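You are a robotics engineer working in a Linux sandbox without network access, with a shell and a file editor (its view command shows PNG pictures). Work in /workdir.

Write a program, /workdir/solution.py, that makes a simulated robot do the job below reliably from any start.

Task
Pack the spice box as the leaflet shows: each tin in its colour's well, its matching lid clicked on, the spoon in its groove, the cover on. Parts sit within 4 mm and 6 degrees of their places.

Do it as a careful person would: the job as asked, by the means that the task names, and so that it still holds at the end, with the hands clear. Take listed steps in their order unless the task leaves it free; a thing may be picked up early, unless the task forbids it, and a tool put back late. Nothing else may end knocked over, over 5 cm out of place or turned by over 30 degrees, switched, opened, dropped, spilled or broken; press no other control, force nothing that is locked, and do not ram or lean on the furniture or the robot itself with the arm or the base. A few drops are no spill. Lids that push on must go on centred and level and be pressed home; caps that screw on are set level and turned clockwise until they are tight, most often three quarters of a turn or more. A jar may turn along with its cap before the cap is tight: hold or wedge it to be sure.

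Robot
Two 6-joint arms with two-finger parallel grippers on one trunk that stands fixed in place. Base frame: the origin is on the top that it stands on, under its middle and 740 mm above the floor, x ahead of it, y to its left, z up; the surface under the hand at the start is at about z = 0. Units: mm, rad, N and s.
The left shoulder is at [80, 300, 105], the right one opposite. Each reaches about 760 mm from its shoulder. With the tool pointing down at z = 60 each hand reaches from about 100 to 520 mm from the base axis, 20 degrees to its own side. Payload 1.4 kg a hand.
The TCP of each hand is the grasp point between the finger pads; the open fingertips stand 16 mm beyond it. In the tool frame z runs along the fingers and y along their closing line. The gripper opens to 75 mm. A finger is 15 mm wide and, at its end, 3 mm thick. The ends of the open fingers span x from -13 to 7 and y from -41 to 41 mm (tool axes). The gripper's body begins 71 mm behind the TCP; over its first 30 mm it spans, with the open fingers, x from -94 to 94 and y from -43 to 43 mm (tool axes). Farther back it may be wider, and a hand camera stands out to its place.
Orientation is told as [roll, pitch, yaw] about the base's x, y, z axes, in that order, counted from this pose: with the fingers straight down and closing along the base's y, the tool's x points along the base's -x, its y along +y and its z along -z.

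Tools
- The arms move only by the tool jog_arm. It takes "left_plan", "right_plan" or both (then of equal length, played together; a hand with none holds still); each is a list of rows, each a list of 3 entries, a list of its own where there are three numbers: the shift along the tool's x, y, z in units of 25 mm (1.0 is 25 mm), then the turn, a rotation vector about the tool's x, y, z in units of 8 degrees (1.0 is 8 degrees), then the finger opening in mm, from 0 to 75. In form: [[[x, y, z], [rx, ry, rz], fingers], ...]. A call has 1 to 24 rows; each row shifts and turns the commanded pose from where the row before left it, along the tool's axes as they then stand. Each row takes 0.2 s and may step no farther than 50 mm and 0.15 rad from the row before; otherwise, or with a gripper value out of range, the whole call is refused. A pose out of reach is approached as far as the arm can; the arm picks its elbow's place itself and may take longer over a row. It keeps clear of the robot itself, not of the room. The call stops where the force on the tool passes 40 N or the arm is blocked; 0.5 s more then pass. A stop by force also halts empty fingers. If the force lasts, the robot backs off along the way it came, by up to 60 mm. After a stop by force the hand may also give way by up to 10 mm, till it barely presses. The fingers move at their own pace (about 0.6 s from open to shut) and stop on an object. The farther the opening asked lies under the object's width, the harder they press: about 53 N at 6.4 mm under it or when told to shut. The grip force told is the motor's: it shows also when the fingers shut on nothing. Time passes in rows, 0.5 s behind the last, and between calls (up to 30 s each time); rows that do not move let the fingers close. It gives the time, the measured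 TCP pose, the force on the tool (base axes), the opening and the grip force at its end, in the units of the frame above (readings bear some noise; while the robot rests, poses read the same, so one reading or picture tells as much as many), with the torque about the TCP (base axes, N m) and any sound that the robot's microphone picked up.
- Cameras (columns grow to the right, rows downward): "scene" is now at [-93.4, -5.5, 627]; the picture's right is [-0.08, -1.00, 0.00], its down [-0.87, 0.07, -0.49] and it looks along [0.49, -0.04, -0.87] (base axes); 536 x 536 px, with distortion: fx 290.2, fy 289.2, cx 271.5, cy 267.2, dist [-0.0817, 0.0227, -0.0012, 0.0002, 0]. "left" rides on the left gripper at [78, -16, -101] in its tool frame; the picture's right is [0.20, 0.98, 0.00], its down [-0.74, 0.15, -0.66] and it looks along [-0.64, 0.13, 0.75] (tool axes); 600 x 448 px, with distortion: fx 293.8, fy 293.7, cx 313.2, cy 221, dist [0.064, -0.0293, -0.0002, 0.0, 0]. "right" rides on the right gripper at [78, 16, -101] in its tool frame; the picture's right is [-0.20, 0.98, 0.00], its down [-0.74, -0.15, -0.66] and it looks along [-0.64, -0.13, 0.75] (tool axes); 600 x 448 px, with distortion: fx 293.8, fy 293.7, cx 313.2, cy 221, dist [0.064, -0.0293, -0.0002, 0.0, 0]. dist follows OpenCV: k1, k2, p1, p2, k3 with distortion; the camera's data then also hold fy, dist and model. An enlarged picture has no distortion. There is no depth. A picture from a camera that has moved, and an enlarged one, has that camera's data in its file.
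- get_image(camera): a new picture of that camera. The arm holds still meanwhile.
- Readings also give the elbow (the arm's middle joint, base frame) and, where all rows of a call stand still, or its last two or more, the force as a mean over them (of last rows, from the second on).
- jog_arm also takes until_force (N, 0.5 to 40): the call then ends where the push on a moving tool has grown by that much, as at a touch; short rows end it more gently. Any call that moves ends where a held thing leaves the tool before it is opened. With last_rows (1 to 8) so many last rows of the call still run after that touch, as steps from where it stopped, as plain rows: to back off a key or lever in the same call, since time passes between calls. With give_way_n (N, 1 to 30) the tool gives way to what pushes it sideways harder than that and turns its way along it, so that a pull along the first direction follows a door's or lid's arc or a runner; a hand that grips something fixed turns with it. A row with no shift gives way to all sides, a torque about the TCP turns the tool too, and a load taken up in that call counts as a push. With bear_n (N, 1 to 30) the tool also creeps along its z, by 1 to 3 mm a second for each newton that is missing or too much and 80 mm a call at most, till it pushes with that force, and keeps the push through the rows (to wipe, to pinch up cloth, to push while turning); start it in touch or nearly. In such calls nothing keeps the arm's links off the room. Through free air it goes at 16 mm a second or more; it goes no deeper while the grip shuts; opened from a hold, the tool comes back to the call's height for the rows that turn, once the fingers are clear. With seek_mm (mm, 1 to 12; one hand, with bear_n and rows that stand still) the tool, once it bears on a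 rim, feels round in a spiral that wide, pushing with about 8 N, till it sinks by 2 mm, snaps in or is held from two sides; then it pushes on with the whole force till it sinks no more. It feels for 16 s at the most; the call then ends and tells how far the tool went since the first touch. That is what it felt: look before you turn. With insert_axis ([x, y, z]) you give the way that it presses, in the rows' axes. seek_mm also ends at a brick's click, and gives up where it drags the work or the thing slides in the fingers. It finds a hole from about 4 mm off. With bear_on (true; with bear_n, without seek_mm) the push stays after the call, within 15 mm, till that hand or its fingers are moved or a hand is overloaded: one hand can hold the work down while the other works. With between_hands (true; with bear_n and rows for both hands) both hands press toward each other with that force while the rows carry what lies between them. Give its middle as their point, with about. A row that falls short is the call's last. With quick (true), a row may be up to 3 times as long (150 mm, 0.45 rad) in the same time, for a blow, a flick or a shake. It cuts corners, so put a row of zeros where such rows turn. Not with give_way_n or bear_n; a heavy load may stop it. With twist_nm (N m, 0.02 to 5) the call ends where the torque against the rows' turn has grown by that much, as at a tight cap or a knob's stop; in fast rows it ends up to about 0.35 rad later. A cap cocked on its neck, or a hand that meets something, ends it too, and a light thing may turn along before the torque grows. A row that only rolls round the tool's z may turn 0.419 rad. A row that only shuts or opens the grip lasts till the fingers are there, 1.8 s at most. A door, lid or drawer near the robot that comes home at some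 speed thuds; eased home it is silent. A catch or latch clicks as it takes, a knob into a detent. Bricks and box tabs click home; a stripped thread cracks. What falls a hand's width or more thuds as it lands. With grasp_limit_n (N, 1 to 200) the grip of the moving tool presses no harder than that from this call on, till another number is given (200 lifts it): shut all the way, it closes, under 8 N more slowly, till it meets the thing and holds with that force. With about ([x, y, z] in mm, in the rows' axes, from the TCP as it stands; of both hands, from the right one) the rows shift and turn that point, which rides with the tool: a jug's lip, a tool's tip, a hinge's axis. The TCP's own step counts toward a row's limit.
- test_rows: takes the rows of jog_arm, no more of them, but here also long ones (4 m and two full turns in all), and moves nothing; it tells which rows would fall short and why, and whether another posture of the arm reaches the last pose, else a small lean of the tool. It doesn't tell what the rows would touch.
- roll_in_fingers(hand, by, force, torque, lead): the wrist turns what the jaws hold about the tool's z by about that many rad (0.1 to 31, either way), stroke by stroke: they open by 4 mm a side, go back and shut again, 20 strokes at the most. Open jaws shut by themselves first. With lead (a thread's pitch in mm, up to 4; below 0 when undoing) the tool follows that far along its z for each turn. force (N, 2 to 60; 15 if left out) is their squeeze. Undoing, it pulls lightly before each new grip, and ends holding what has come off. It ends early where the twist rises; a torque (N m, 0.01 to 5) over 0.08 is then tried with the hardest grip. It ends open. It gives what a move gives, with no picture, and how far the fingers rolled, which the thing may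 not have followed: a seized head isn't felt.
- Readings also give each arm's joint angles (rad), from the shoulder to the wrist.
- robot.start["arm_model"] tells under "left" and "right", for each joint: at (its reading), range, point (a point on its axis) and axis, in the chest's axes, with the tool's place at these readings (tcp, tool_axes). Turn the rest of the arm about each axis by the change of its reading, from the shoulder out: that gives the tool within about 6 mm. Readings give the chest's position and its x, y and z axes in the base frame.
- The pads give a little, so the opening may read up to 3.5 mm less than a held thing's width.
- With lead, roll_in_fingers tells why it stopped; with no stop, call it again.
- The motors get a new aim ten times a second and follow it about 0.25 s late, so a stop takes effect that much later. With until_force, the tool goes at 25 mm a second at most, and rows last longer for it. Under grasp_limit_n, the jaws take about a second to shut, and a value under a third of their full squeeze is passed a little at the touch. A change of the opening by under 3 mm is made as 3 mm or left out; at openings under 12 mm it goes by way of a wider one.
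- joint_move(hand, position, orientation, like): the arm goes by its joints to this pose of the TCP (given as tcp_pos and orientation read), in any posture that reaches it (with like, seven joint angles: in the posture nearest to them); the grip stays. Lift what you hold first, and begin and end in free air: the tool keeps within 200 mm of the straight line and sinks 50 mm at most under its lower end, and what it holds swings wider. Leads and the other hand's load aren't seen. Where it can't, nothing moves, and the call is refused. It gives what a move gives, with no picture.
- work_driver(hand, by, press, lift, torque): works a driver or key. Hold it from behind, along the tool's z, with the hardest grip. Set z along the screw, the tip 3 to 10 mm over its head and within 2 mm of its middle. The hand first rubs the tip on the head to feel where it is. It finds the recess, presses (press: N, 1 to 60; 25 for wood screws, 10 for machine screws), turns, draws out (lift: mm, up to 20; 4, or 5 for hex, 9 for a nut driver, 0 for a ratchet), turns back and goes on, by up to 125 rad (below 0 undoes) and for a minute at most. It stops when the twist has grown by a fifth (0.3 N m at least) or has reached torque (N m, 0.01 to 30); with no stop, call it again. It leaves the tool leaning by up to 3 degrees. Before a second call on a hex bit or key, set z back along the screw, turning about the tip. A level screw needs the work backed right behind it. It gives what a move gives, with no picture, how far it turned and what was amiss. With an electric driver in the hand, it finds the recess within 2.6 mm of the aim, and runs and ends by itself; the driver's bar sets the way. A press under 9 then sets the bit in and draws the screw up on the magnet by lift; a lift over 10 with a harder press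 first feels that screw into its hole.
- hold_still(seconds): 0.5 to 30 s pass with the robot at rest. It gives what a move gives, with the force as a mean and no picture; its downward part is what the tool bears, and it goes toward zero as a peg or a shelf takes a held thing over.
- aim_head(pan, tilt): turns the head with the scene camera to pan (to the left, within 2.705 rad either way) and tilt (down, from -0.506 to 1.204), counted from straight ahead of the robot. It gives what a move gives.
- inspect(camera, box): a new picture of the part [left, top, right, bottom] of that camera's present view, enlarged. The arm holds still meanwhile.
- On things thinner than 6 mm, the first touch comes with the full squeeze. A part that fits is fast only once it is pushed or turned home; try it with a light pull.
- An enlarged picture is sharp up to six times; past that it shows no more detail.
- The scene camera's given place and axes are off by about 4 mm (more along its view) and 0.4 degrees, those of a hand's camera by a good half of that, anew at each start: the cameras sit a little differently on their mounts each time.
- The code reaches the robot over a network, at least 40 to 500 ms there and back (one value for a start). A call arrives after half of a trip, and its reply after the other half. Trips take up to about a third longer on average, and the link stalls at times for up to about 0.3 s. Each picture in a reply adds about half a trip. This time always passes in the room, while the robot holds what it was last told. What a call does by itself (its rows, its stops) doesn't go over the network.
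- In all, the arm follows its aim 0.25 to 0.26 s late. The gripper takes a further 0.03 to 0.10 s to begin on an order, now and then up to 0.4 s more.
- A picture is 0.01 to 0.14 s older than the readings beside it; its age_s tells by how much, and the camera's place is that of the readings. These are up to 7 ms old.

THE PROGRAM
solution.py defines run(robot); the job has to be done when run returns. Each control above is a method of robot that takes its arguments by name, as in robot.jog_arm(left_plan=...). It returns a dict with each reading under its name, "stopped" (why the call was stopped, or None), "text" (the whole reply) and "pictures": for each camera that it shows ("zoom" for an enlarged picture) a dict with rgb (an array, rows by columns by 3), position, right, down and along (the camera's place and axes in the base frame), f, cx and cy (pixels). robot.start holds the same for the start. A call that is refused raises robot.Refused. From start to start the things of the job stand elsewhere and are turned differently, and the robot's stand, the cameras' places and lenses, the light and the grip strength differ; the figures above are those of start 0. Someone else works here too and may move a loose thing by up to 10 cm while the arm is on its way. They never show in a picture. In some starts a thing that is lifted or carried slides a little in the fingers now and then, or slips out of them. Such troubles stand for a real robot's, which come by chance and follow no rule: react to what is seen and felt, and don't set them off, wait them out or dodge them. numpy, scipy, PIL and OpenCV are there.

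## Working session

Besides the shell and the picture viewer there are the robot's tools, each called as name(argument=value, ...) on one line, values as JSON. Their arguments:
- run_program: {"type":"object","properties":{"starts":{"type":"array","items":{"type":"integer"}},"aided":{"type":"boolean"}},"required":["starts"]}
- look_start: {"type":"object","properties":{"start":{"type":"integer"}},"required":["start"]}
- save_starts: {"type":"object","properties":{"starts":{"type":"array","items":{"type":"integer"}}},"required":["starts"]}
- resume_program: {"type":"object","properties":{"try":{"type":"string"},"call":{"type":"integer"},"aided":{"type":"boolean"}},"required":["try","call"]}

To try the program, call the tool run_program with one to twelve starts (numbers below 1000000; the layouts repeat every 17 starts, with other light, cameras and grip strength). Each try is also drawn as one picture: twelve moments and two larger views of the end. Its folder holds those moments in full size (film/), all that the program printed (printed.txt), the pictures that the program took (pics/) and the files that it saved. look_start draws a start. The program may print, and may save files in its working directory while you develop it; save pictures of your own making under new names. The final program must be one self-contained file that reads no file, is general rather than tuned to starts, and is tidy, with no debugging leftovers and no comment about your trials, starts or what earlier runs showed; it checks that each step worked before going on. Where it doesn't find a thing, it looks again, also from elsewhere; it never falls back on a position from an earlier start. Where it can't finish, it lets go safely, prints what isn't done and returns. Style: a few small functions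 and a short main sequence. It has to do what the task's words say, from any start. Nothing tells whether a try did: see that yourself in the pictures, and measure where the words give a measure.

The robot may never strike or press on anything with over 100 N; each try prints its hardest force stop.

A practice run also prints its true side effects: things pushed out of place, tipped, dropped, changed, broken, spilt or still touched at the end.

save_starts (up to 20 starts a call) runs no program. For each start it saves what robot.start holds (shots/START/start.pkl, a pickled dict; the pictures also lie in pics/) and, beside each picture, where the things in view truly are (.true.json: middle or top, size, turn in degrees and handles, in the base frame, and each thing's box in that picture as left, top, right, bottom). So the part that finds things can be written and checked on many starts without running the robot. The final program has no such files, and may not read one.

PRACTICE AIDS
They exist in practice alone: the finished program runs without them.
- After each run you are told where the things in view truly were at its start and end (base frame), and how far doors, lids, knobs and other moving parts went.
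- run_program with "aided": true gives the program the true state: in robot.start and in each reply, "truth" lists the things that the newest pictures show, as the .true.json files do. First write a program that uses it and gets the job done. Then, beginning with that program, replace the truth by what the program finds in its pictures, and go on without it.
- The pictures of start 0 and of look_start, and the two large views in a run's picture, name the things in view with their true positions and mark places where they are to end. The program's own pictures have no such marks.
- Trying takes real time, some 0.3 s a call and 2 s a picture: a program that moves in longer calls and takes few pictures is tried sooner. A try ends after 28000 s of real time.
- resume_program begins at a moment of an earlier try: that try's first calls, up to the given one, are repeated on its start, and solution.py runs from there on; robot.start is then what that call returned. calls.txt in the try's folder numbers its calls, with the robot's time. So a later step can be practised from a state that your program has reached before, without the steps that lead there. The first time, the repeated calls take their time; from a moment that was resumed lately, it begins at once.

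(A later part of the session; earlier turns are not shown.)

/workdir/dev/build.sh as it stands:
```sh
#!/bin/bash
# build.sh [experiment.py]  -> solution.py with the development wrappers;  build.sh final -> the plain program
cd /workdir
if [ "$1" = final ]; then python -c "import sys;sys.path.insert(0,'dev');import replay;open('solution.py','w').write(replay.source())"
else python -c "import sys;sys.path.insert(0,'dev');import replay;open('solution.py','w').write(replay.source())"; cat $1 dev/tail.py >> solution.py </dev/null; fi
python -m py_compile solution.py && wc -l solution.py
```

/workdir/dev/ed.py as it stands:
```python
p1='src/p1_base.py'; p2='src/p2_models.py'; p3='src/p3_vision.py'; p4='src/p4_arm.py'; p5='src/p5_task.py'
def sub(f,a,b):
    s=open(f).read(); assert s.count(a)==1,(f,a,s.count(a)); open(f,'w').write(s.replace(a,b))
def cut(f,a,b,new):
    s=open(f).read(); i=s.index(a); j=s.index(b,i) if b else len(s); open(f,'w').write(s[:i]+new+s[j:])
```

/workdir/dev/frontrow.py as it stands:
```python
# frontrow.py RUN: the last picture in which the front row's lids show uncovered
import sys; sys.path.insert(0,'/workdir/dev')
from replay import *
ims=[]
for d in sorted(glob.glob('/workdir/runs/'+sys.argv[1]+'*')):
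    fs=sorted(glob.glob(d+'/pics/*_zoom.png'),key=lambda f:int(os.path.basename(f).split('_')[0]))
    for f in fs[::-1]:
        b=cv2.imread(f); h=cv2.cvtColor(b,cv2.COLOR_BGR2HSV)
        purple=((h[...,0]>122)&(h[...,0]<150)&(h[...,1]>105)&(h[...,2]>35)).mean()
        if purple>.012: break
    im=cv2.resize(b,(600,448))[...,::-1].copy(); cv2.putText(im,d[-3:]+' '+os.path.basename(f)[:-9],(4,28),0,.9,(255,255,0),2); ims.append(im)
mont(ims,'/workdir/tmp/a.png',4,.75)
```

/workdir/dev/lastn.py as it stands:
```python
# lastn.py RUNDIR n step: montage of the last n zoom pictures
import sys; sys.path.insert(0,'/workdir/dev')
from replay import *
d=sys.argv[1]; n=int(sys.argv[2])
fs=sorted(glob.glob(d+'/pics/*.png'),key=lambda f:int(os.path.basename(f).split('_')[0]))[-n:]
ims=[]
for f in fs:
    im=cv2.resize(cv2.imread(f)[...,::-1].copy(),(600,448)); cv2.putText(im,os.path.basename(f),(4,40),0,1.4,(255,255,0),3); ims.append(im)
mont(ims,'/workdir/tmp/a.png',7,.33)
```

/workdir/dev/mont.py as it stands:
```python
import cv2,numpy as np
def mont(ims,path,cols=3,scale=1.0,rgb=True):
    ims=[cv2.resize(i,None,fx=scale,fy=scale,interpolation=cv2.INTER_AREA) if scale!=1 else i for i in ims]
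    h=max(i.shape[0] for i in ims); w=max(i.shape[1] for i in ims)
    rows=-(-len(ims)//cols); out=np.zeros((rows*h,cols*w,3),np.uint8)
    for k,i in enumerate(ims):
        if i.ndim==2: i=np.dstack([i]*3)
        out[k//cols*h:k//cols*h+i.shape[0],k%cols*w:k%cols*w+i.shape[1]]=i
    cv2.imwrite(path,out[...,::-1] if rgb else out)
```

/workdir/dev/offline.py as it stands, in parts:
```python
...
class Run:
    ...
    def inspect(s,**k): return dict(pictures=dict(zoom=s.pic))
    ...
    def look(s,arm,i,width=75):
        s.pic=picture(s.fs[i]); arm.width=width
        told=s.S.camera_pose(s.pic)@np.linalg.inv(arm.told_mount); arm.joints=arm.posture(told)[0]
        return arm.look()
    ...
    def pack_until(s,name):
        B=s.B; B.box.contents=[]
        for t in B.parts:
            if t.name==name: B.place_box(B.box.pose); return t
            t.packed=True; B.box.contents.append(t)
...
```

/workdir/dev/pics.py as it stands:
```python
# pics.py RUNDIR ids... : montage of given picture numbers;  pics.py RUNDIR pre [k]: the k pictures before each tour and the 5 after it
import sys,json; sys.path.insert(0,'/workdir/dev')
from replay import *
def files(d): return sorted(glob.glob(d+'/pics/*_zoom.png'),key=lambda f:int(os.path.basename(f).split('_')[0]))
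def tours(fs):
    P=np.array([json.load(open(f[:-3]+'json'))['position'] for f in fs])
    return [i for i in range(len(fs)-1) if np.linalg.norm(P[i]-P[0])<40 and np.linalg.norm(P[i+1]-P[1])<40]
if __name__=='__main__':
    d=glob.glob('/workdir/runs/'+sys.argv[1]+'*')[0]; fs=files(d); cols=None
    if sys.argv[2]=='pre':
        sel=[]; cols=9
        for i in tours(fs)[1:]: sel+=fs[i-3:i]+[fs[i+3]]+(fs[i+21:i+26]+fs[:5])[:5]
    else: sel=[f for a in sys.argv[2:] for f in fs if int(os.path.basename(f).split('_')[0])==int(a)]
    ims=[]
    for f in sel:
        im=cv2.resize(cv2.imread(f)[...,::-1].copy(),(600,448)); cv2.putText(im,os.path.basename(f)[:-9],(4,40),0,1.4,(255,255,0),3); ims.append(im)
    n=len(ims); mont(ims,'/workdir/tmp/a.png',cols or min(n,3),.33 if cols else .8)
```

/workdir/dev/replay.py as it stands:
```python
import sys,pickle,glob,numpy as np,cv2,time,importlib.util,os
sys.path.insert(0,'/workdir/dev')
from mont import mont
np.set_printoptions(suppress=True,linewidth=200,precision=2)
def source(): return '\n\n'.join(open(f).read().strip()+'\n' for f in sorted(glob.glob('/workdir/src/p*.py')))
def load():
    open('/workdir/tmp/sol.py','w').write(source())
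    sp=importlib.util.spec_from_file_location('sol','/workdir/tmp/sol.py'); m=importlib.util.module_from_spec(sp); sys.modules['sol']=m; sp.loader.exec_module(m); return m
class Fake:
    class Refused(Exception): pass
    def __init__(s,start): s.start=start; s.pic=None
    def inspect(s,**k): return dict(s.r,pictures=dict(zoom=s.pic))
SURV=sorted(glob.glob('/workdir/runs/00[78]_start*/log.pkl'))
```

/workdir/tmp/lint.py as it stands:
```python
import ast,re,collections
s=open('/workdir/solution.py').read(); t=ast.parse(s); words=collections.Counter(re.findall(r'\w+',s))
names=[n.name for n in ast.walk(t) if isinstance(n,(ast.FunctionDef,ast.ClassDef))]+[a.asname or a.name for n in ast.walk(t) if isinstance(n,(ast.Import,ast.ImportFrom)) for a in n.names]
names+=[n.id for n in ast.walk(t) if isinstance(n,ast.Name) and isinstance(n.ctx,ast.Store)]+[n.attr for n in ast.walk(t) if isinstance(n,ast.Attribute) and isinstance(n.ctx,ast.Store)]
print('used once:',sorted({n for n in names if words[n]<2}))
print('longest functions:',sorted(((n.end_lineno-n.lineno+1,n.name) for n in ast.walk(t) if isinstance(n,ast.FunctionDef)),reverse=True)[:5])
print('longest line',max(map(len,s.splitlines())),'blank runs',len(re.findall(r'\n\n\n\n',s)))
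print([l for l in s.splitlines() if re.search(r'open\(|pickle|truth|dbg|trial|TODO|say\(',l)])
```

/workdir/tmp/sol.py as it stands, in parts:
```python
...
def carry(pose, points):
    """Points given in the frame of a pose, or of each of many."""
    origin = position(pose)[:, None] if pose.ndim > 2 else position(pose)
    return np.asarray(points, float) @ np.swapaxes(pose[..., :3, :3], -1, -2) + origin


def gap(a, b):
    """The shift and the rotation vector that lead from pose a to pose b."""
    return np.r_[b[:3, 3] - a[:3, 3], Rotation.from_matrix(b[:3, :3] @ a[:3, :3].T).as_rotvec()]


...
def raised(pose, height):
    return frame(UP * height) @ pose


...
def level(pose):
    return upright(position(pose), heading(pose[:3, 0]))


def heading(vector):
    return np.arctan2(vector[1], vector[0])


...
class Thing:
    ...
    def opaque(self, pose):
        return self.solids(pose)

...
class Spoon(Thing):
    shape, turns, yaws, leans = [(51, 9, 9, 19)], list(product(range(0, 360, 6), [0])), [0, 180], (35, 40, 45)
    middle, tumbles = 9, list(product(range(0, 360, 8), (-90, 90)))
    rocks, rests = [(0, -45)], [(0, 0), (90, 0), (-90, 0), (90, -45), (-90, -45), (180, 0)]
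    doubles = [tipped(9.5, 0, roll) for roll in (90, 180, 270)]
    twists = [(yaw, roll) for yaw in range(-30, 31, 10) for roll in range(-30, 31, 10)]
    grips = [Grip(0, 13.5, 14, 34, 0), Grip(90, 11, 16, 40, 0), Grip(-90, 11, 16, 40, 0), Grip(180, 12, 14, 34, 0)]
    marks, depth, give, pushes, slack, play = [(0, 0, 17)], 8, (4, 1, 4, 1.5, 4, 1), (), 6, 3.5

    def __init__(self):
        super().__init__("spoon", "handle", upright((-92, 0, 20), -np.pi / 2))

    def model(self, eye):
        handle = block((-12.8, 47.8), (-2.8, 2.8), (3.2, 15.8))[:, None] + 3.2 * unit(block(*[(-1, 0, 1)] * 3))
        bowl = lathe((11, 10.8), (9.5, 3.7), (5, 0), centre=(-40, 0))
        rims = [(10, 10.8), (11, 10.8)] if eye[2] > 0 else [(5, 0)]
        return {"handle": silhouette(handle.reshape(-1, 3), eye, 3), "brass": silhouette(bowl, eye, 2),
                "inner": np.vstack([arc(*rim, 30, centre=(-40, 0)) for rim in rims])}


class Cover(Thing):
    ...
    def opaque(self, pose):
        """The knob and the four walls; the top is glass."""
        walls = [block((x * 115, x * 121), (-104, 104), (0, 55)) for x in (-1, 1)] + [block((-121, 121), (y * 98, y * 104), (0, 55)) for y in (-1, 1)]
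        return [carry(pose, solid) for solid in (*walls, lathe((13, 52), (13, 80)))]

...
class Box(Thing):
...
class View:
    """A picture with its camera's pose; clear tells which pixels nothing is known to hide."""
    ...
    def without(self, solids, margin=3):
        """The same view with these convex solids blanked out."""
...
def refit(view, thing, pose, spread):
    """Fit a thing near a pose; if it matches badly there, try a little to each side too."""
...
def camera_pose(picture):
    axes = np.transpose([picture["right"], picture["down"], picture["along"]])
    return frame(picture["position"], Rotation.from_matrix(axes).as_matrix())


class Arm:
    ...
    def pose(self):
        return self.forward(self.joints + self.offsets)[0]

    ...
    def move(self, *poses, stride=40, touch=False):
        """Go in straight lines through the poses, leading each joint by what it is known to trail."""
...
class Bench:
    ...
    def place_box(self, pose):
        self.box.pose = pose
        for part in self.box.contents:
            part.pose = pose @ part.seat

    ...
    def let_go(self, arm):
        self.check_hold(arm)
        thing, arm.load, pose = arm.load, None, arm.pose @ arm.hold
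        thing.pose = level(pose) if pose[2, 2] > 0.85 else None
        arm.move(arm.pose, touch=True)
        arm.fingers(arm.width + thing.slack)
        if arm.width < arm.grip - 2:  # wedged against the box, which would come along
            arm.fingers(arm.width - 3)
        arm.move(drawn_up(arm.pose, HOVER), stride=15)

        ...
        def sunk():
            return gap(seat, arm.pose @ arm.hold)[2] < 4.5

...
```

View /workdir/tmp/a.png

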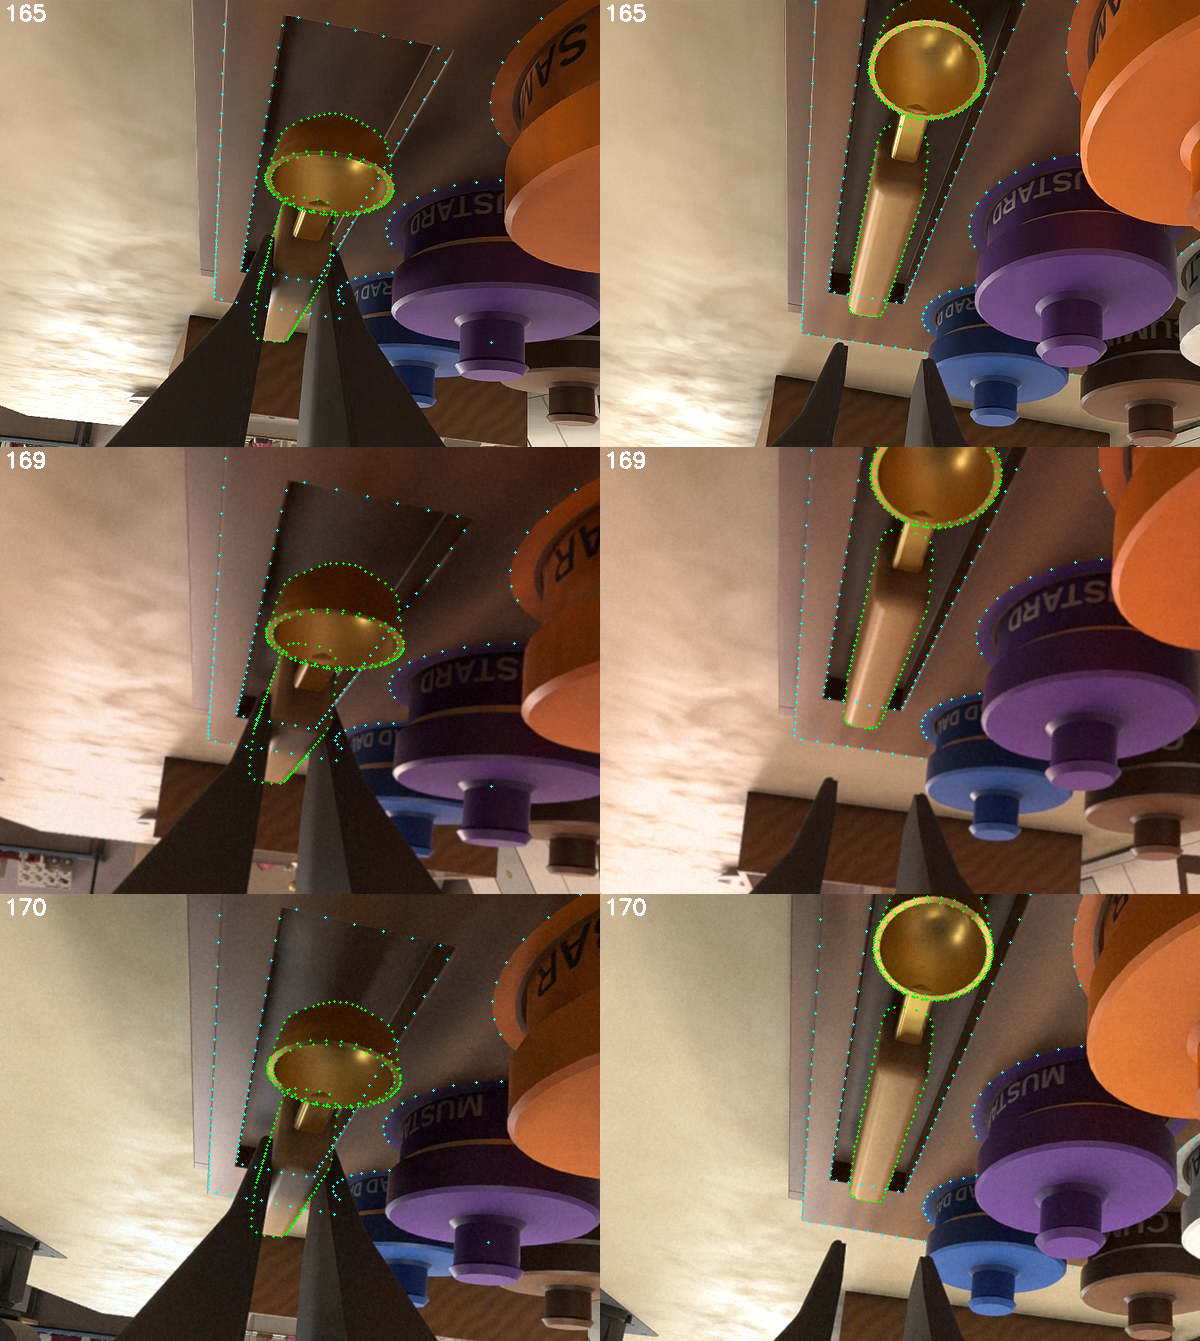

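```bash
cd /workdir && cat > tmp/tsp3.py <<'E'
import sys; sys.path.insert(0,'/workdir/dev')
from offline import *
cv2.setNumThreads(1)
S=load(); inv=np.linalg.inv
TR={163:.4,164:-1,165:-.2,166:.6,167:.8,168:-1,169:-4.2,170:2.6}
for k in TR:
    D=pickle.load(open(f'/workdir/tmp/sp_{k}.pkl','rb')); box=S.Box(); box.pose=D['box']; t=S.Spoon()
    box.contents=[K(c) for c in S.WELLS for K in (S.Tin,S.Lid)]
    def place(p):
        box.pose=p
        for c in box.contents: c.pose=p@c.seat
    place(box.pose); i,d,hand,rgb=D['shots'][-1]; v=S.View.__new__(S.View); v.__dict__=d
    F=S.refit(v,t,box.pose@t.seat,(2,)*6); o=[]
    for sp in ((2,2,2,.3,.3,.5),(3,3,3,1,1,1)):
        b=S.refit(v.without(t.opaque(F.pose)),box,box.pose,sp)
        G=S.refit(v,t,b.pose@t.seat,(3,2,.1,1,.1,2)); g=S.gap(t.seat,inv(b.pose)@G.pose); o+=[g[:3].round(1),f'{G.share:.2f} {b.share:.2f}']
    print(k,TR[k],*o)
E
python tmp/tsp3.py; python dev/lastn.py runs/043_start169 6; tail -52 runs/043_start169/calls.txt | tr '\n' ';'
```

```text
163 0.4 [-0.1 -0.5  0.1] 0.85 1.00 [-0.2 -0.5  0.1] 0.85 0.99
164 -1 [ 0.6 -0.8  0. ] 0.90 0.99 [ 0.6 -0.8  0. ] 0.93 0.99
165 -0.2 [-0.2 -0.1 -0.1] 0.95 0.98 [-0.2 -0.1 -0.1] 0.95 1.00
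166 0.6 [1.2 0.7 0.1] 0.87 0.99 [1.2 0.7 0.1] 0.88 0.99
167 0.8 [ 0.4  0.3 -0.1] 0.94 1.00 [ 0.4  0.4 -0.1] 0.95 1.00
168 -1 [-0.3 -0.2 -0.1] 0.96 0.93 [-0.3 -0.2 -0.2] 0.95 0.96
169 -4.2 [-0.4 -1.8  0.1] 0.90 0.97 [-0.4 -1.8  0.1] 0.88 0.97
170 2.6 [-0.6  2.3  0. ] 0.93 0.99 [-0.6  2.3  0. ] 0.93 0.99
626 885.5 s jog_arm;627 887.1 s jog_arm;628 887.6 s inspect;629 893.7 s jog_arm;630 894.1 s test_rows;631 896.1 s jog_arm;632 896.4 s inspect;633 898.0 s jog_arm;634 898.3 s inspect;635 899.7 s jog_arm;636 900.0 s inspect;637 902.1 s jog_arm;638 903.3 s jog_arm;639 903.6 s inspect;640 904.4 s test_rows;641 907.0 s jog_arm;642 907.3 s inspect;643 908.9 s jog_arm;644 910.8 s jog_arm;645 911.8 s jog_arm;646 913.5 s jog_arm;647 915.2 s jog_arm;648 917.9 s jog_arm;649 918.2 s test_rows;650 923.1 s jog_arm;651 923.4 s inspect;652 924.9 s jog_arm;653 925.2 s inspect;654 926.9 s jog_arm;655 927.2 s inspect;656 928.6 s jog_arm;657 929.0 s inspect;658 930.3 s jog_arm;659 930.5 s inspect;660 932.6 s jog_arm;661 933.9 s jog_arm;662 934.2 s inspect;663 935.0 s test_rows;664 938.6 s jog_arm;665 938.9 s inspect;666 940.5 s jog_arm;667 940.8 s inspect;668 942.1 s jog_arm;669 942.4 s inspect;670 944.8 s jog_arm;671 946.2 s jog_arm;672 947.3 s jog_arm;673 948.4 s jog_arm;674 950.2 s jog_arm;675 951.9 s jog_arm;676 952.2 s inspect;677 957.1 s jog_arm;
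```

View /workdir/tmp/a.png

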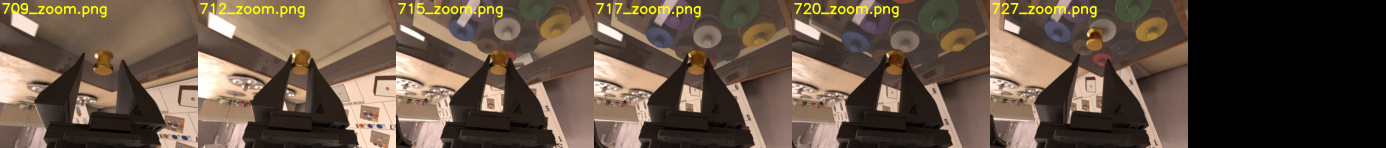

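```bash
cd /workdir && sed -n 618,629p runs/043_start169/calls.txt | tr '\n' ';'; cat > solution.py <<'E'
import numpy as np
def run(robot):
    def tell(tag):
        r = robot.get_image(camera="left"); robot.inspect(camera="left", box=[150, 0, 450, 224])
        t = r["truth"]; t = t if isinstance(t, list) else sum([v if isinstance(v, list) else [dict(v, name=k)] for k, v in t.items()], [])
        print(tag, r.get("t"), [str({k: v for k, v in x.items() if k not in ("box", "size", "handles")})[:150] for x in t if x.get("name") in ("spice spoon", "spice box")] or str(t)[:400])
    tell("now")
    for k in range(2):
        robot.jog_arm(left_plan=[[[8.2 / 25, 0, -5.7 / 25], [0, 0, 0], 20]] * 2); tell("back")
    for k in range(2):
        robot.hold_still(seconds=30); tell("later")
E
```

```text
618 875.8 s jog_arm;619 876.2 s inspect;620 877.5 s jog_arm;621 877.8 s inspect;622 879.2 s jog_arm;623 881.0 s jog_arm;624 882.1 s jog_arm;625 883.2 s jog_arm;626 885.5 s jog_arm;627 887.1 s jog_arm;628 887.6 s inspect;629 893.7 s jog_arm;
```

resume_program(try="043_start169", call=628, aided=true)

```text
start 169: the program ran to its end; ended at 957 s after 14 calls; force stops 0; side effects: none; picture: runs/045_start169/film.png
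truly, at the start (base frame, mm): spice box middle [404.0, 126.0, 14.0], turned -89.0 degrees; yellow turmeric tin middle [370.0, 286.0, 20.0], turned -86.0 degrees; black pepper tin middle [354.0, -402.0, 20.0], turned -90.0 degrees; red chilli tin middle [439.0, 357.0, 20.0], turned -91.0 degrees; green fennel tin middle [275.0, 287.0, 20.0], turned -102.0 degrees; white salt tin middle [433.0, -397.0, 20.0], turned -85.0 degrees; brown cumin tin middle [352.0, 396.0, 20.0], turned -83.0 degrees; orange sambar tin middle [285.0, -402.0, 20.0], turned -71.0 degrees; purple mustard tin middle [444.0, 290.0, 20.0], turned -92.0 degrees; blue dal tin middle [278.0, 385.0, 20.0], turned -90.0 degrees; spice spoon middle [605.0, 167.0, 10.0], turned -76.0 degrees; spice box cover middle [390.0, -250.0, 40.0], turned -88.0 degrees; yellow tin lid middle [222.0, 173.0, 12.0], turned 31.0 degrees; black tin lid middle [450.0, -57.0, 12.0], turned 14.0 degrees; red tin lid middle [511.0, 281.0, 12.0], turned -6.0 degrees; green tin lid middle [128.0, -105.0, 12.0], turned -16.0 degrees
truly, at the end (base frame, mm): spice box middle [404.0, 126.0, 14.0], turned -89.0 degrees; black pepper tin middle [482.0, 128.0, 28.0], turned -97.0 degrees; red chilli tin middle [482.0, 68.0, 28.0], turned -122.0 degrees; green fennel tin middle [421.0, 186.0, 28.0], turned -104.0 degrees; white salt tin middle [422.0, 126.0, 28.0], turned 98.0 degrees; brown cumin tin middle [422.0, 66.0, 28.0], turned -120.0 degrees; orange sambar tin middle [360.0, 184.0, 28.0], turned -3.0 degrees; purple mustard tin middle [361.0, 124.0, 28.0], turned -143.0 degrees; blue dal tin middle [363.0, 65.0, 28.0], turned -132.0 degrees; spice spoon middle [312.0, 123.0, 30.0], turned -89.0 degrees; spice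 box cover middle [390.0, -250.0, 40.0], turned -88.0 degrees; yellow tin lid middle [480.0, 188.0, 53.0], turned 49.0 degrees; black tin lid middle [482.0, 128.0, 53.0], turned 30.0 degrees; red tin lid middle [482.0, 68.0, 53.0], turned -27.0 degrees; green tin lid middle [421.0, 186.0, 53.0], turned 56.0 degrees; white tin lid middle [422.0, 126.0, 53.0], turned -31.0 degrees
now None ["{'name': 'spice box', 'centre': [404.0, 126.0, 14.0], 'yaw': -89.0, 'tilt': 0, 'foot_top_z': [0.0, 28.0]}", "{'name': 'spice spoon', 'centre': [312.0, 123.0, 30.0], 'yaw': -89.0, 'tilt': 0, 'foot_top_z': [20.0, 39.0]}"]
back None ["{'name': 'spice box', 'centre': [404.0, 126.0, 14.0], 'yaw': -89.0, 'tilt': 0, 'foot_top_z': [0.0, 28.0]}", "{'name': 'spice spoon', 'centre': [312.0, 123.0, 30.0], 'yaw': -89.0, 'tilt': 0, 'foot_top_z': [20.0, 39.0]}"]
back None ["{'name': 'spice box', 'centre': [404.0, 126.0, 14.0], 'yaw': -89.0, 'tilt': 0, 'foot_top_z': [0.0, 28.0]}", "{'name': 'spice spoon', 'centre': [312.0, 123.0, 30.0], 'yaw': -89.0, 'tilt': 0, 'foot_top_z': [20.0, 39.0]}"]
later None ["{'name': 'spice box', 'centre': [404.0, 126.0, 14.0], 'yaw': -89.0, 'tilt': 0, 'foot_top_z': [0.0, 28.0]}", "{'name': 'spice spoon', 'centre': [312.0, 123.0, 30.0], 'yaw': -89.0, 'tilt': 0, 'foot_top_z': [20.0, 39.0]}"]
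later None ["{'name': 'spice box', 'centre': [404.0, 126.0, 14.0], 'yaw': -89.0, 'tilt': 0, 'foot_top_z': [0.0, 28.0]}", "{'name': 'spice spoon', 'centre': [312.0, 123.0, 30.0], 'yaw': -89.0, 'tilt': 0, 'foot_top_z': [20.0, 39.0]}"]
```

```bash
cd /workdir && cp tmp/final_v10.py solution.py
```

```text
(no output)
```

```bash
cd /workdir && cat > tmp/tcv.py <<'E'
import sys; sys.path.insert(0,'/workdir/dev')
from offline import *
cv2.setNumThreads(1)
S=load(); inv=np.linalg.inv
for run in sys.argv[1:]:
    R=Run(S,run); B=R.B; t=R.pack_until('cover'); arm=B.left; hold=None; print(run)
    for i in range(len(R.fs)-6,len(R.fs)):
        p=json.load(open(R.fs[i][:-3]+'json'))
        told=S.camera_pose(p)@inv(arm.told_mount); loc=S.carry(inv(B.box.pose),told[:3,3])
        if np.linalg.norm(loc[:2])>40: continue
        last=i==len(R.fs)-1
        v=R.look(arm,i,35 if last else 23); hand=arm.pose; box=B.box
        if not last:
            if hold is None:
                hold=inv(hand)@S.raised(box.pose@t.seat,45); hold=inv(hand)@S.refit(v,t,hand@hold,t.give).pose
            F=S.refit(v,t,hand@hold,t.give); hold=inv(hand)@F.pose
            b=S.refit(v.without(t.opaque(F.pose)),box,S.level(box.pose),(3,3,2,.3,.3,.5)); B.place_box(b.pose)
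        else:
            F=S.refit(v,t,box.pose@t.seat,(2,)*6); b=S.refit(v.without(t.opaque(F.pose)),box,box.pose,(2,2,2,.3,.3,.5))
        g=S.gap(t.seat,inv(b.pose)@F.pose); print('   ',g[:3].round(1),np.degrees(g[3:]).round(1),f'{F.share:.2f}/{F.count} box {b.share:.2f}/{b.count}',b.pose[:3,3].round(1),f'{np.degrees(S.heading(b.pose[:3,0])):.1f}',flush=True)
E
(python tmp/tcv.py 043_start16{3,4,5,6} > tmp/r1.txt 2>&1 & python tmp/tcv.py 043_start16{7,8,9} 043_start170 > tmp/r2.txt 2>&1; wait); cat tmp/r1.txt tmp/r2.txt
```

```text
043_start163
    [ 2.2  2.6 47.8] [ 0.1 -1.  -0. ] 0.81/83 box 0.89/119 [389.2 127.7   1.4] 0.8
    [ 0.4  0.1 31.2] [-0.3 -0.2  0.3] 0.85/86 box 0.88/116 [387.8 125.9   0.6] 0.6
    [-0.2  1.9 19.8] [ 0.2  0.2 -0. ] 0.81/83 box 0.83/116 [388.3 125.8   0.9] 0.5
    [ 1.8  1.1 18. ] [ 0.1 -0.1  0.3] 0.80/81 box 0.89/106 [388.4 125.5   1.3] 0.6
    [0.7 0.6 1. ] [0.1 0.1 0.2] 0.95/145 box 0.84/74 [387.8 126.    0.8] 0.6
043_start164
    [-0.7  4.8 46.2] [-0.2 -0.6 -0.5] 0.96/94 box 0.97/134 [379.4  94.9  -4.2] -0.6
    [ 1.2  2.  28.6] [ 0.2 -0.2 -0. ] 0.85/83 box 0.91/127 [378.2  93.9  -5.2] -0.8
    [-2.3 -0.1 16.8] [ 0.6  0.6 -0.3] 0.93/90 box 0.88/104 [378.2  93.5  -4.8] -1.0
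    [-1.1 -1.5 14.7] [ 0.1  0.1 -0. ] 0.90/87 box 0.88/104 [379.3  95.3  -4.3] -0.6
    [-0.6 -0.   1. ] [ 0.1  0.1 -0. ] 0.96/159 box 0.93/83 [378.9  94.6  -5.3] -0.7
043_start165
    [ 0.5 -1.5 47.5] [ 0.5 -1.1 -0.8] 0.90/95 box 0.95/108 [402.  103.9  -0.7] 1.2
    [-1.9  0.5 25.8] [0.4 0.5 0.1] 0.90/95 box 0.94/119 [402.2 103.6  -1.3] 1.2
    [ 0.3 -1.3 18.7] [-0.2 -0.1 -0.6] 0.91/96 box 0.85/104 [402.6 103.8  -0.9] 1.2
    [ 0.2 -0.7  0.7] [-0.2  0.1  0.2] 0.97/146 box 0.92/68 [401.5 103.3  -1.1] 1.1
043_start166
    [ 1.8  6.  46.7] [ 0.  -1.  -0.3] 0.87/93 box 0.85/123 [405.4  85.   -1.8] -0.1
    [ 0.7  1.1 30.1] [-0.7 -0.2  1.2] 0.82/89 box 0.84/117 [404.4  83.9  -2.6] -0.3
    [ 0.2  0.6 18.8] [ 0.1 -0.2  0.3] 0.84/90 box 0.81/110 [405.   84.2  -2.8] -0.4
    [-0.5 -0.8  0.8] [0.2 0.1 0.1] 0.95/146 box 0.86/79 [404.4  84.5  -3.2] -0.4
043_start167
    [ 4.1  3.  46.9] [-0.  -1.3  0.1] 0.92/99 box 0.90/125 [397.7  95.2   0.6] 2.9
    [ 0.8  0.4 27. ] [ 0.1 -0.1  0.1] 0.95/103 box 0.93/128 [396.6  94.2  -0.1] 2.7
    [ 0.1 -0.3 19. ] [ 0.1 -0.1  0. ] 0.94/103 box 0.86/120 [396.8  93.9  -0. ] 2.7
    [-0.1 -0.6  1.3] [ 0.  -0.  -0.1] 0.97/151 box 0.90/85 [397.1  95.5  -0.7] 2.9
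043_start168
    [-2.9  4.3 43.6] [-0.3 -0.9 -0.2] 0.89/81 box 0.95/137 [381.1  91.1  -1.9] -4.3
    [-0.3  2.6 28.6] [ 0.6 -0.2 -0.6] 0.89/79 box 0.89/130 [380.2  91.2  -3.1] -4.3
    [ 0.5  2.2 19.7] [ 0.8 -0.1 -0.5] 0.84/76 box 0.83/115 [380.5  91.2  -3.2] -4.3
    [ 0.8  1.4 18.7] [ 0.8 -0.2 -0.5] 0.90/81 box 0.85/115 [380.5  90.9  -2.7] -4.3
    [ 0.6 -0.6  0.8] [-0.1  0.  -0.2] 0.97/158 box 0.92/88 [380.   90.9  -3.3] -4.3
043_start169
    [ 2.3  2.  49. ] [-0.  -1.3  0.5] 0.92/82 box 0.91/118 [403.1 109.6  -3.2] -0.6
    [-0.5 -0.8 28.6] [-0.2  0.  -0.1] 0.85/75 box 0.85/104 [402.4 108.7  -3.7] -0.9
    [-0.4 -0.2 18.4] [ 0.1 -0.3  0.5] 0.91/82 box 0.74/104 [402.6 108.7  -3.6] -0.9
    [-0.7  0.1  1.2] [ 0.2  0.2 -0. ] 0.97/155 box 0.88/75 [401.3 109.7  -3.9] -1.4
043_start170
    [ 2.7  1.1 47.5] [ 0.2 -0.2 -1.7] 0.95/87 box 0.96/120 [382.1  95.6  -0.1] -6.7
    [ 0.9  1.  28.8] [-0.1 -0.1  0. ] 0.92/85 box 0.92/123 [381.5  93.8   0.5] -6.9
    [-0.4  0.  18.6] [-0.2 -0.3  0.6] 0.96/89 box 0.89/124 [381.3  93.9  -0.1] -6.9
    [ 0.1 -0.1  1.1] [-0.1 -0.1 -0.5] 0.96/157 box 0.92/79 [381.4  95.8  -0.9] -6.7
```

```bash
cd /workdir
cat > solution.py <<'E'
import numpy as np
def run(robot):
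    s = robot.start
    print({k: s[k] for k in s if k.startswith("left") and "elbow" not in k or k in ("heard", "stopped")})
    robot.inspect(camera="left", box=[0, 0, 600, 448])
    for cam in ("scene",):
        t = robot.get_image(camera=cam)["truth"]
        print([str({k: v for k, v in x.items() if k not in ("box", "size", "handles")})[:150] for x in t if x.get("name") in ("spice spoon", "spice box", "spice box cover")])
E
```

```text
(no output)
```

resume_program(try="043_start169", call=670, aided=true)

```text
start 169: the program ran to its end; ended at 946 s after 2 calls; force stops 0; side effects: sb cover is still touched; picture: runs/046_start169/film.png
truly, at the start (base frame, mm): spice box middle [404.0, 126.0, 14.0], turned -89.0 degrees; yellow turmeric tin middle [370.0, 286.0, 20.0], turned -86.0 degrees; black pepper tin middle [354.0, -402.0, 20.0], turned -90.0 degrees; red chilli tin middle [439.0, 357.0, 20.0], turned -91.0 degrees; green fennel tin middle [275.0, 287.0, 20.0], turned -102.0 degrees; white salt tin middle [433.0, -397.0, 20.0], turned -85.0 degrees; brown cumin tin middle [352.0, 396.0, 20.0], turned -83.0 degrees; orange sambar tin middle [285.0, -402.0, 20.0], turned -71.0 degrees; purple mustard tin middle [444.0, 290.0, 20.0], turned -92.0 degrees; blue dal tin middle [278.0, 385.0, 20.0], turned -90.0 degrees; spice spoon middle [605.0, 167.0, 10.0], turned -76.0 degrees; spice box cover middle [390.0, -250.0, 40.0], turned -88.0 degrees; yellow tin lid middle [222.0, 173.0, 12.0], turned 31.0 degrees; black tin lid middle [450.0, -57.0, 12.0], turned 14.0 degrees; red tin lid middle [511.0, 281.0, 12.0], turned -6.0 degrees; green tin lid middle [128.0, -105.0, 12.0], turned -16.0 degrees
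truly, at the end (base frame, mm): spice box middle [404.0, 126.0, 14.0], turned -89.0 degrees; yellow turmeric tin middle [480.0, 188.0, 28.0], turned -137.0 degrees; black pepper tin middle [482.0, 128.0, 28.0], turned -97.0 degrees; red chilli tin middle [482.0, 68.0, 28.0], turned -122.0 degrees; green fennel tin middle [421.0, 186.0, 28.0], turned -104.0 degrees; white salt tin middle [422.0, 126.0, 28.0], turned 98.0 degrees; brown cumin tin middle [422.0, 66.0, 28.0], turned -120.0 degrees; orange sambar tin middle [360.0, 184.0, 28.0], turned -3.0 degrees; purple mustard tin middle [361.0, 124.0, 28.0], turned -143.0 degrees; blue dal tin middle [363.0, 65.0, 28.0], turned -132.0 degrees; spice spoon middle [312.0, 123.0, 30.0], turned -89.0 degrees; spice box cover middle [404.0, 126.0, 56.0], turned -89.0 degrees; yellow tin lid middle [480.0, 188.0, 53.0], turned 49.0 degrees; black tin lid middle [482.0, 128.0, 53.0], turned 30.0 degrees; red tin lid middle [482.0, 68.0, 53.0], turned -27.0 degrees; green tin lid middle [421.0, 186.0, 53.0], turned 56.0 degrees
{'stopped': None, 'left_tcp_pos': [404.1, 131.1, 92.0], 'left_orientation': [0.016, -0.332, -1.045], 'left_wrist_force': [0.6, 0.5, 2.1], 'left_moment': [0.03, 0.1, -0.1], 'left_grip_width': 25.0, 'left_grasp_force': 51.9, 'left_joint angles': [0.443, 0.305, 0.0, 1.595, 0.956, 1.398, -0.574], "left joints allow a turn about the tool's z of": [1.396, -2.793]}
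["{'name': 'spice box', 'centre': [404.0, 126.0, 14.0], 'yaw': -89.0, 'tilt': 0, 'foot_top_z': [0.0, 28.0]}", "{'name': 'spice spoon', 'centre': [312.0, 123.0, 30.0], 'yaw': -89.0, 'tilt': 0, 'foot_top_z': [20.0, 39.0]}", "{'name': 'spice box cover', 'centre': [404.0, 126.0, 56.0], 'yaw': -89.0, 'tilt': 0, 'foot_top_z': [16.0, 96.0]}"]
```

```bash
cd /workdir && cp solution.py tmp/probe.py; cp tmp/final_v10.py solution.py
```

```text
(no output)
```

```bash
cd /workdir && cp tmp/probe.py solution.py
```

```text
(no output)
```

resume_program(try="043_start169", call=673, aided=true)

```text
start 169: the program ran to its end; ended at 949 s after 2 calls; force stops 0; side effects: sb cover is still touched; picture: runs/047_start169/film.png
truly, at the start (base frame, mm): spice box middle [404.0, 126.0, 14.0], turned -89.0 degrees; yellow turmeric tin middle [370.0, 286.0, 20.0], turned -86.0 degrees; black pepper tin middle [354.0, -402.0, 20.0], turned -90.0 degrees; red chilli tin middle [439.0, 357.0, 20.0], turned -91.0 degrees; green fennel tin middle [275.0, 287.0, 20.0], turned -102.0 degrees; white salt tin middle [433.0, -397.0, 20.0], turned -85.0 degrees; brown cumin tin middle [352.0, 396.0, 20.0], turned -83.0 degrees; orange sambar tin middle [285.0, -402.0, 20.0], turned -71.0 degrees; purple mustard tin middle [444.0, 290.0, 20.0], turned -92.0 degrees; blue dal tin middle [278.0, 385.0, 20.0], turned -90.0 degrees; spice spoon middle [605.0, 167.0, 10.0], turned -76.0 degrees; spice box cover middle [390.0, -250.0, 40.0], turned -88.0 degrees; yellow tin lid middle [222.0, 173.0, 12.0], turned 31.0 degrees; black tin lid middle [450.0, -57.0, 12.0], turned 14.0 degrees; red tin lid middle [511.0, 281.0, 12.0], turned -6.0 degrees; green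 tin lid middle [128.0, -105.0, 12.0], turned -16.0 degrees
truly, at the end (base frame, mm): spice box middle [404.0, 127.0, 14.0], turned -90.0 degrees; yellow turmeric tin middle [479.0, 188.0, 28.0], turned -138.0 degrees; black pepper tin middle [482.0, 128.0, 28.0], turned -98.0 degrees; red chilli tin middle [481.0, 67.0, 28.0], turned -122.0 degrees; green fennel tin middle [420.0, 187.0, 28.0], turned -103.0 degrees; white salt tin middle [420.0, 127.0, 28.0], turned 100.0 degrees; brown cumin tin middle [421.0, 67.0, 28.0], turned -122.0 degrees; orange sambar tin middle [361.0, 186.0, 28.0], turned -2.0 degrees; purple mustard tin middle [360.0, 127.0, 28.0], turned -147.0 degrees; blue dal tin middle [361.0, 67.0, 28.0], turned -133.0 degrees; spice spoon middle [312.0, 122.0, 30.0], turned -89.0 degrees; spice box cover middle [403.0, 127.0, 57.0], turned -89.0 degrees; yellow tin lid middle [479.0, 188.0, 53.0], turned 49.0 degrees; black tin lid middle [482.0, 128.0, 53.0], turned 29.0 degrees; red tin lid middle [481.0, 67.0, 53.0], turned -27.0 degrees; green tin lid middle [420.0, 187.0, 53.0], turned 58.0 degrees
{'stopped': None, 'left_tcp_pos': [402.9, 130.8, 92.1], 'left_orientation': [0.016, -0.326, -1.049], 'left_wrist_force': [-0.5, 0.5, -2.8], 'left_moment': [0.05, -0.11, -0.05], 'left_grip_width': 25.0, 'left_grasp_force': 51.8, 'left_joint angles': [0.447, 0.305, 0.0, 1.593, 0.962, 1.401, -0.574], "left joints allow a turn about the tool's z of": [1.396, -2.793]}
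["{'name': 'spice box', 'centre': [404.0, 127.0, 14.0], 'yaw': -90.0, 'tilt': 0, 'foot_top_z': [0.0, 28.0]}", "{'name': 'spice spoon', 'centre': [312.0, 122.0, 30.0], 'yaw': -89.0, 'tilt': 0, 'foot_top_z': [20.0, 39.0]}", "{'name': 'spice box cover', 'centre': [403.0, 127.0, 57.0], 'yaw': -89.0, 'tilt': 0, 'foot_top_z': [16.0, 97.0]}"]
```

```bash
cd /workdir && cp tmp/final_v10.py solution.py
```

```text
(no output)
```

```bash
cd /workdir && cp tmp/probe.py solution.py
```

```text
(no output)
```

resume_program(try="043_start169", call=671, aided=true)

```text
start 169: the program ran to its end; ended at 947 s after 2 calls; force stops 0; side effects: sb cover is still touched; picture: runs/048_start169/film.png
truly, at the start (base frame, mm): spice box middle [404.0, 126.0, 14.0], turned -89.0 degrees; yellow turmeric tin middle [370.0, 286.0, 20.0], turned -86.0 degrees; black pepper tin middle [354.0, -402.0, 20.0], turned -90.0 degrees; red chilli tin middle [439.0, 357.0, 20.0], turned -91.0 degrees; green fennel tin middle [275.0, 287.0, 20.0], turned -102.0 degrees; white salt tin middle [433.0, -397.0, 20.0], turned -85.0 degrees; brown cumin tin middle [352.0, 396.0, 20.0], turned -83.0 degrees; orange sambar tin middle [285.0, -402.0, 20.0], turned -71.0 degrees; purple mustard tin middle [444.0, 290.0, 20.0], turned -92.0 degrees; blue dal tin middle [278.0, 385.0, 20.0], turned -90.0 degrees; spice spoon middle [605.0, 167.0, 10.0], turned -76.0 degrees; spice box cover middle [390.0, -250.0, 40.0], turned -88.0 degrees; yellow tin lid middle [222.0, 173.0, 12.0], turned 31.0 degrees; black tin lid middle [450.0, -57.0, 12.0], turned 14.0 degrees; red tin lid middle [511.0, 281.0, 12.0], turned -6.0 degrees; green tin lid middle [128.0, -105.0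, 12.0], turned -16.0 degrees
truly, at the end (base frame, mm): spice box middle [404.0, 126.0, 14.0], turned -89.0 degrees; yellow turmeric tin middle [480.0, 188.0, 28.0], turned -137.0 degrees; black pepper tin middle [482.0, 128.0, 28.0], turned -97.0 degrees; red chilli tin middle [482.0, 68.0, 28.0], turned -122.0 degrees; green fennel tin middle [421.0, 186.0, 28.0], turned -104.0 degrees; white salt tin middle [422.0, 126.0, 28.0], turned 98.0 degrees; brown cumin tin middle [422.0, 66.0, 28.0], turned -120.0 degrees; orange sambar tin middle [360.0, 184.0, 28.0], turned -3.0 degrees; purple mustard tin middle [361.0, 124.0, 28.0], turned -143.0 degrees; blue dal tin middle [363.0, 65.0, 28.0], turned -132.0 degrees; spice spoon middle [312.0, 123.0, 30.0], turned -89.0 degrees; spice box cover middle [404.0, 126.0, 56.0], turned -89.0 degrees; yellow tin lid middle [480.0, 188.0, 53.0], turned 49.0 degrees; black tin lid middle [482.0, 128.0, 53.0], turned 30.0 degrees; red tin lid middle [482.0, 68.0, 53.0], turned -27.0 degrees; green tin lid middle [421.0, 186.0, 53.0], turned 56.0 degrees
{'stopped': None, 'left_tcp_pos': [403.4, 130.5, 91.8], 'left_orientation': [0.016, -0.33, -1.047], 'left_wrist_force': [0.0, 0.2, 0.1], 'left_moment': [0.06, 0.02, -0.07], 'left_grip_width': 25.0, 'left_grasp_force': 51.9, 'left_joint angles': [0.447, 0.305, 0.0, 1.593, 0.958, 1.4, -0.574], "left joints allow a turn about the tool's z of": [1.396, -2.793]}
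["{'name': 'spice box', 'centre': [404.0, 126.0, 14.0], 'yaw': -89.0, 'tilt': 0, 'foot_top_z': [0.0, 28.0]}", "{'name': 'spice spoon', 'centre': [312.0, 123.0, 30.0], 'yaw': -89.0, 'tilt': 0, 'foot_top_z': [20.0, 39.0]}", "{'name': 'spice box cover', 'centre': [404.0, 126.0, 56.0], 'yaw': -89.0, 'tilt': 0, 'foot_top_z': [16.0, 96.0]}"]
```

```bash
cd /workdir && cp tmp/final_v10.py solution.py
```

```text
(no output)
```

```bash
cd /workdir && cp tmp/probe.py solution.py
```

```text
(no output)
```

resume_program(try="043_start169", call=672, aided=true)

```text
start 169: the program ran to its end; ended at 948 s after 2 calls; force stops 0; side effects: sb cover is still touched; picture: runs/049_start169/film.png
truly, at the start (base frame, mm): spice box middle [404.0, 126.0, 14.0], turned -89.0 degrees; yellow turmeric tin middle [370.0, 286.0, 20.0], turned -86.0 degrees; black pepper tin middle [354.0, -402.0, 20.0], turned -90.0 degrees; red chilli tin middle [439.0, 357.0, 20.0], turned -91.0 degrees; green fennel tin middle [275.0, 287.0, 20.0], turned -102.0 degrees; white salt tin middle [433.0, -397.0, 20.0], turned -85.0 degrees; brown cumin tin middle [352.0, 396.0, 20.0], turned -83.0 degrees; orange sambar tin middle [285.0, -402.0, 20.0], turned -71.0 degrees; purple mustard tin middle [444.0, 290.0, 20.0], turned -92.0 degrees; blue dal tin middle [278.0, 385.0, 20.0], turned -90.0 degrees; spice spoon middle [605.0, 167.0, 10.0], turned -76.0 degrees; spice box cover middle [390.0, -250.0, 40.0], turned -88.0 degrees; yellow tin lid middle [222.0, 173.0, 12.0], turned 31.0 degrees; black tin lid middle [450.0, -57.0, 12.0], turned 14.0 degrees; red tin lid middle [511.0, 281.0, 12.0], turned -6.0 degrees; green tin lid middle [128.0, -105.0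, 12.0], turned -16.0 degrees
truly, at the end (base frame, mm): spice box middle [404.0, 127.0, 14.0], turned -90.0 degrees; yellow turmeric tin middle [479.0, 188.0, 28.0], turned -138.0 degrees; black pepper tin middle [482.0, 128.0, 28.0], turned -98.0 degrees; red chilli tin middle [481.0, 67.0, 28.0], turned -122.0 degrees; green fennel tin middle [420.0, 187.0, 28.0], turned -103.0 degrees; white salt tin middle [420.0, 127.0, 28.0], turned 100.0 degrees; brown cumin tin middle [421.0, 67.0, 28.0], turned -122.0 degrees; orange sambar tin middle [361.0, 186.0, 28.0], turned -2.0 degrees; purple mustard tin middle [360.0, 127.0, 28.0], turned -147.0 degrees; blue dal tin middle [361.0, 67.0, 28.0], turned -133.0 degrees; spice spoon middle [312.0, 122.0, 30.0], turned -89.0 degrees; spice box cover middle [405.0, 126.0, 57.0], turned -89.0 degrees; yellow tin lid middle [479.0, 188.0, 53.0], turned 49.0 degrees; black tin lid middle [482.0, 128.0, 53.0], turned 29.0 degrees; red tin lid middle [481.0, 67.0, 53.0], turned -27.0 degrees; green tin lid middle [420.0, 187.0, 53.0], turned 58.0 degrees
{'stopped': None, 'left_tcp_pos': [403.5, 129.9, 92.4], 'left_orientation': [0.016, -0.332, -1.047], 'left_wrist_force': [-1.6, 0.0, -2.6], 'left_moment': [0.12, -0.08, -0.09], 'left_grip_width': 25.0, 'left_grasp_force': 51.9, 'left_joint angles': [0.447, 0.304, 0.0, 1.593, 0.958, 1.398, -0.574], "left joints allow a turn about the tool's z of": [1.396, -2.793]}
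["{'name': 'spice box', 'centre': [404.0, 127.0, 14.0], 'yaw': -90.0, 'tilt': 0, 'foot_top_z': [0.0, 28.0]}", "{'name': 'spice spoon', 'centre': [312.0, 122.0, 30.0], 'yaw': -89.0, 'tilt': 0, 'foot_top_z': [20.0, 39.0]}", "{'name': 'spice box cover', 'centre': [405.0, 126.0, 57.0], 'yaw': -89.0, 'tilt': 0, 'foot_top_z': [17.0, 97.0]}"]
```

```bash
cd /workdir && cp tmp/final_v10.py solution.py; python - <<'E'
import sys; sys.path.insert(0,'dev')
from replay import *
ims=[cv2.imread(sorted(glob.glob(f'runs/{r}_start169/pics/*zoom.png'))[-1])[...,::-1].copy() for r in ('046','048','049','047')]
mont(ims,'tmp/a.png',2,1)
E
```

```text
(no output)
```

View /workdir/tmp/a.png

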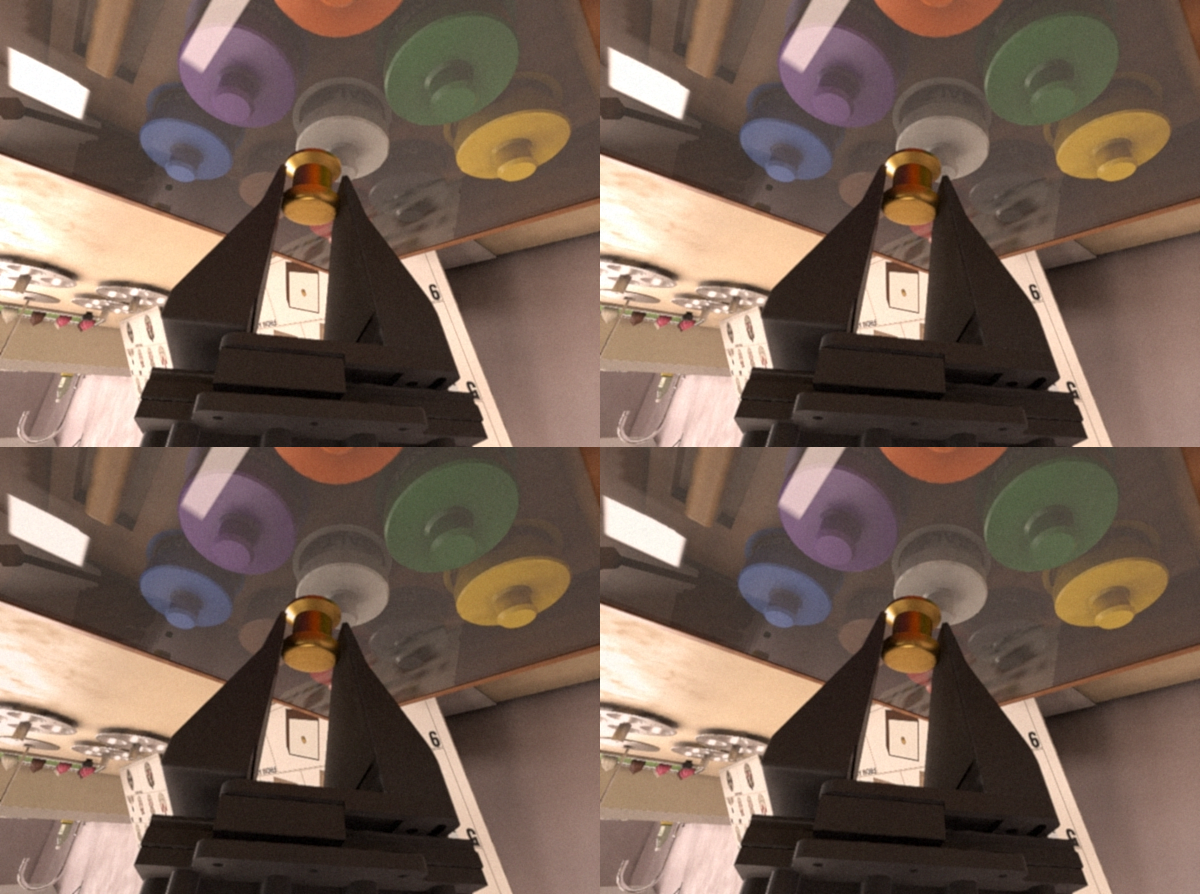

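```bash
cd /workdir && python - <<'E'
import sys; sys.path.insert(0,'dev')
from ed import *
sub(p5,'''        arm.move(arm.pose, touch=True)
        return "snap" in arm.heard if isinstance(arm.load, Lid) else sunk()
''','''        if not isinstance(arm.load, Lid):
            return sunk()
        arm.move(arm.pose, touch=True)
        return "snap" in arm.heard
''')
sub(p2,"(), 6, 3.5\n","(), 6, 3\n")
E
rm -rf src_v11; cp -r src src_v11; dev/build.sh final; python tmp/lint.py; cp solution.py tmp/final_v11.py
python dev/frontrow.py 043
```

```text
1357 solution.py
used once: ['run']
longest functions: [(35, 'fit'), (25, 'spot_anywhere'), (22, 'calibrate'), (20, 'spot'), (19, 'pick')]
longest line 150 blank runs 0
[]
```

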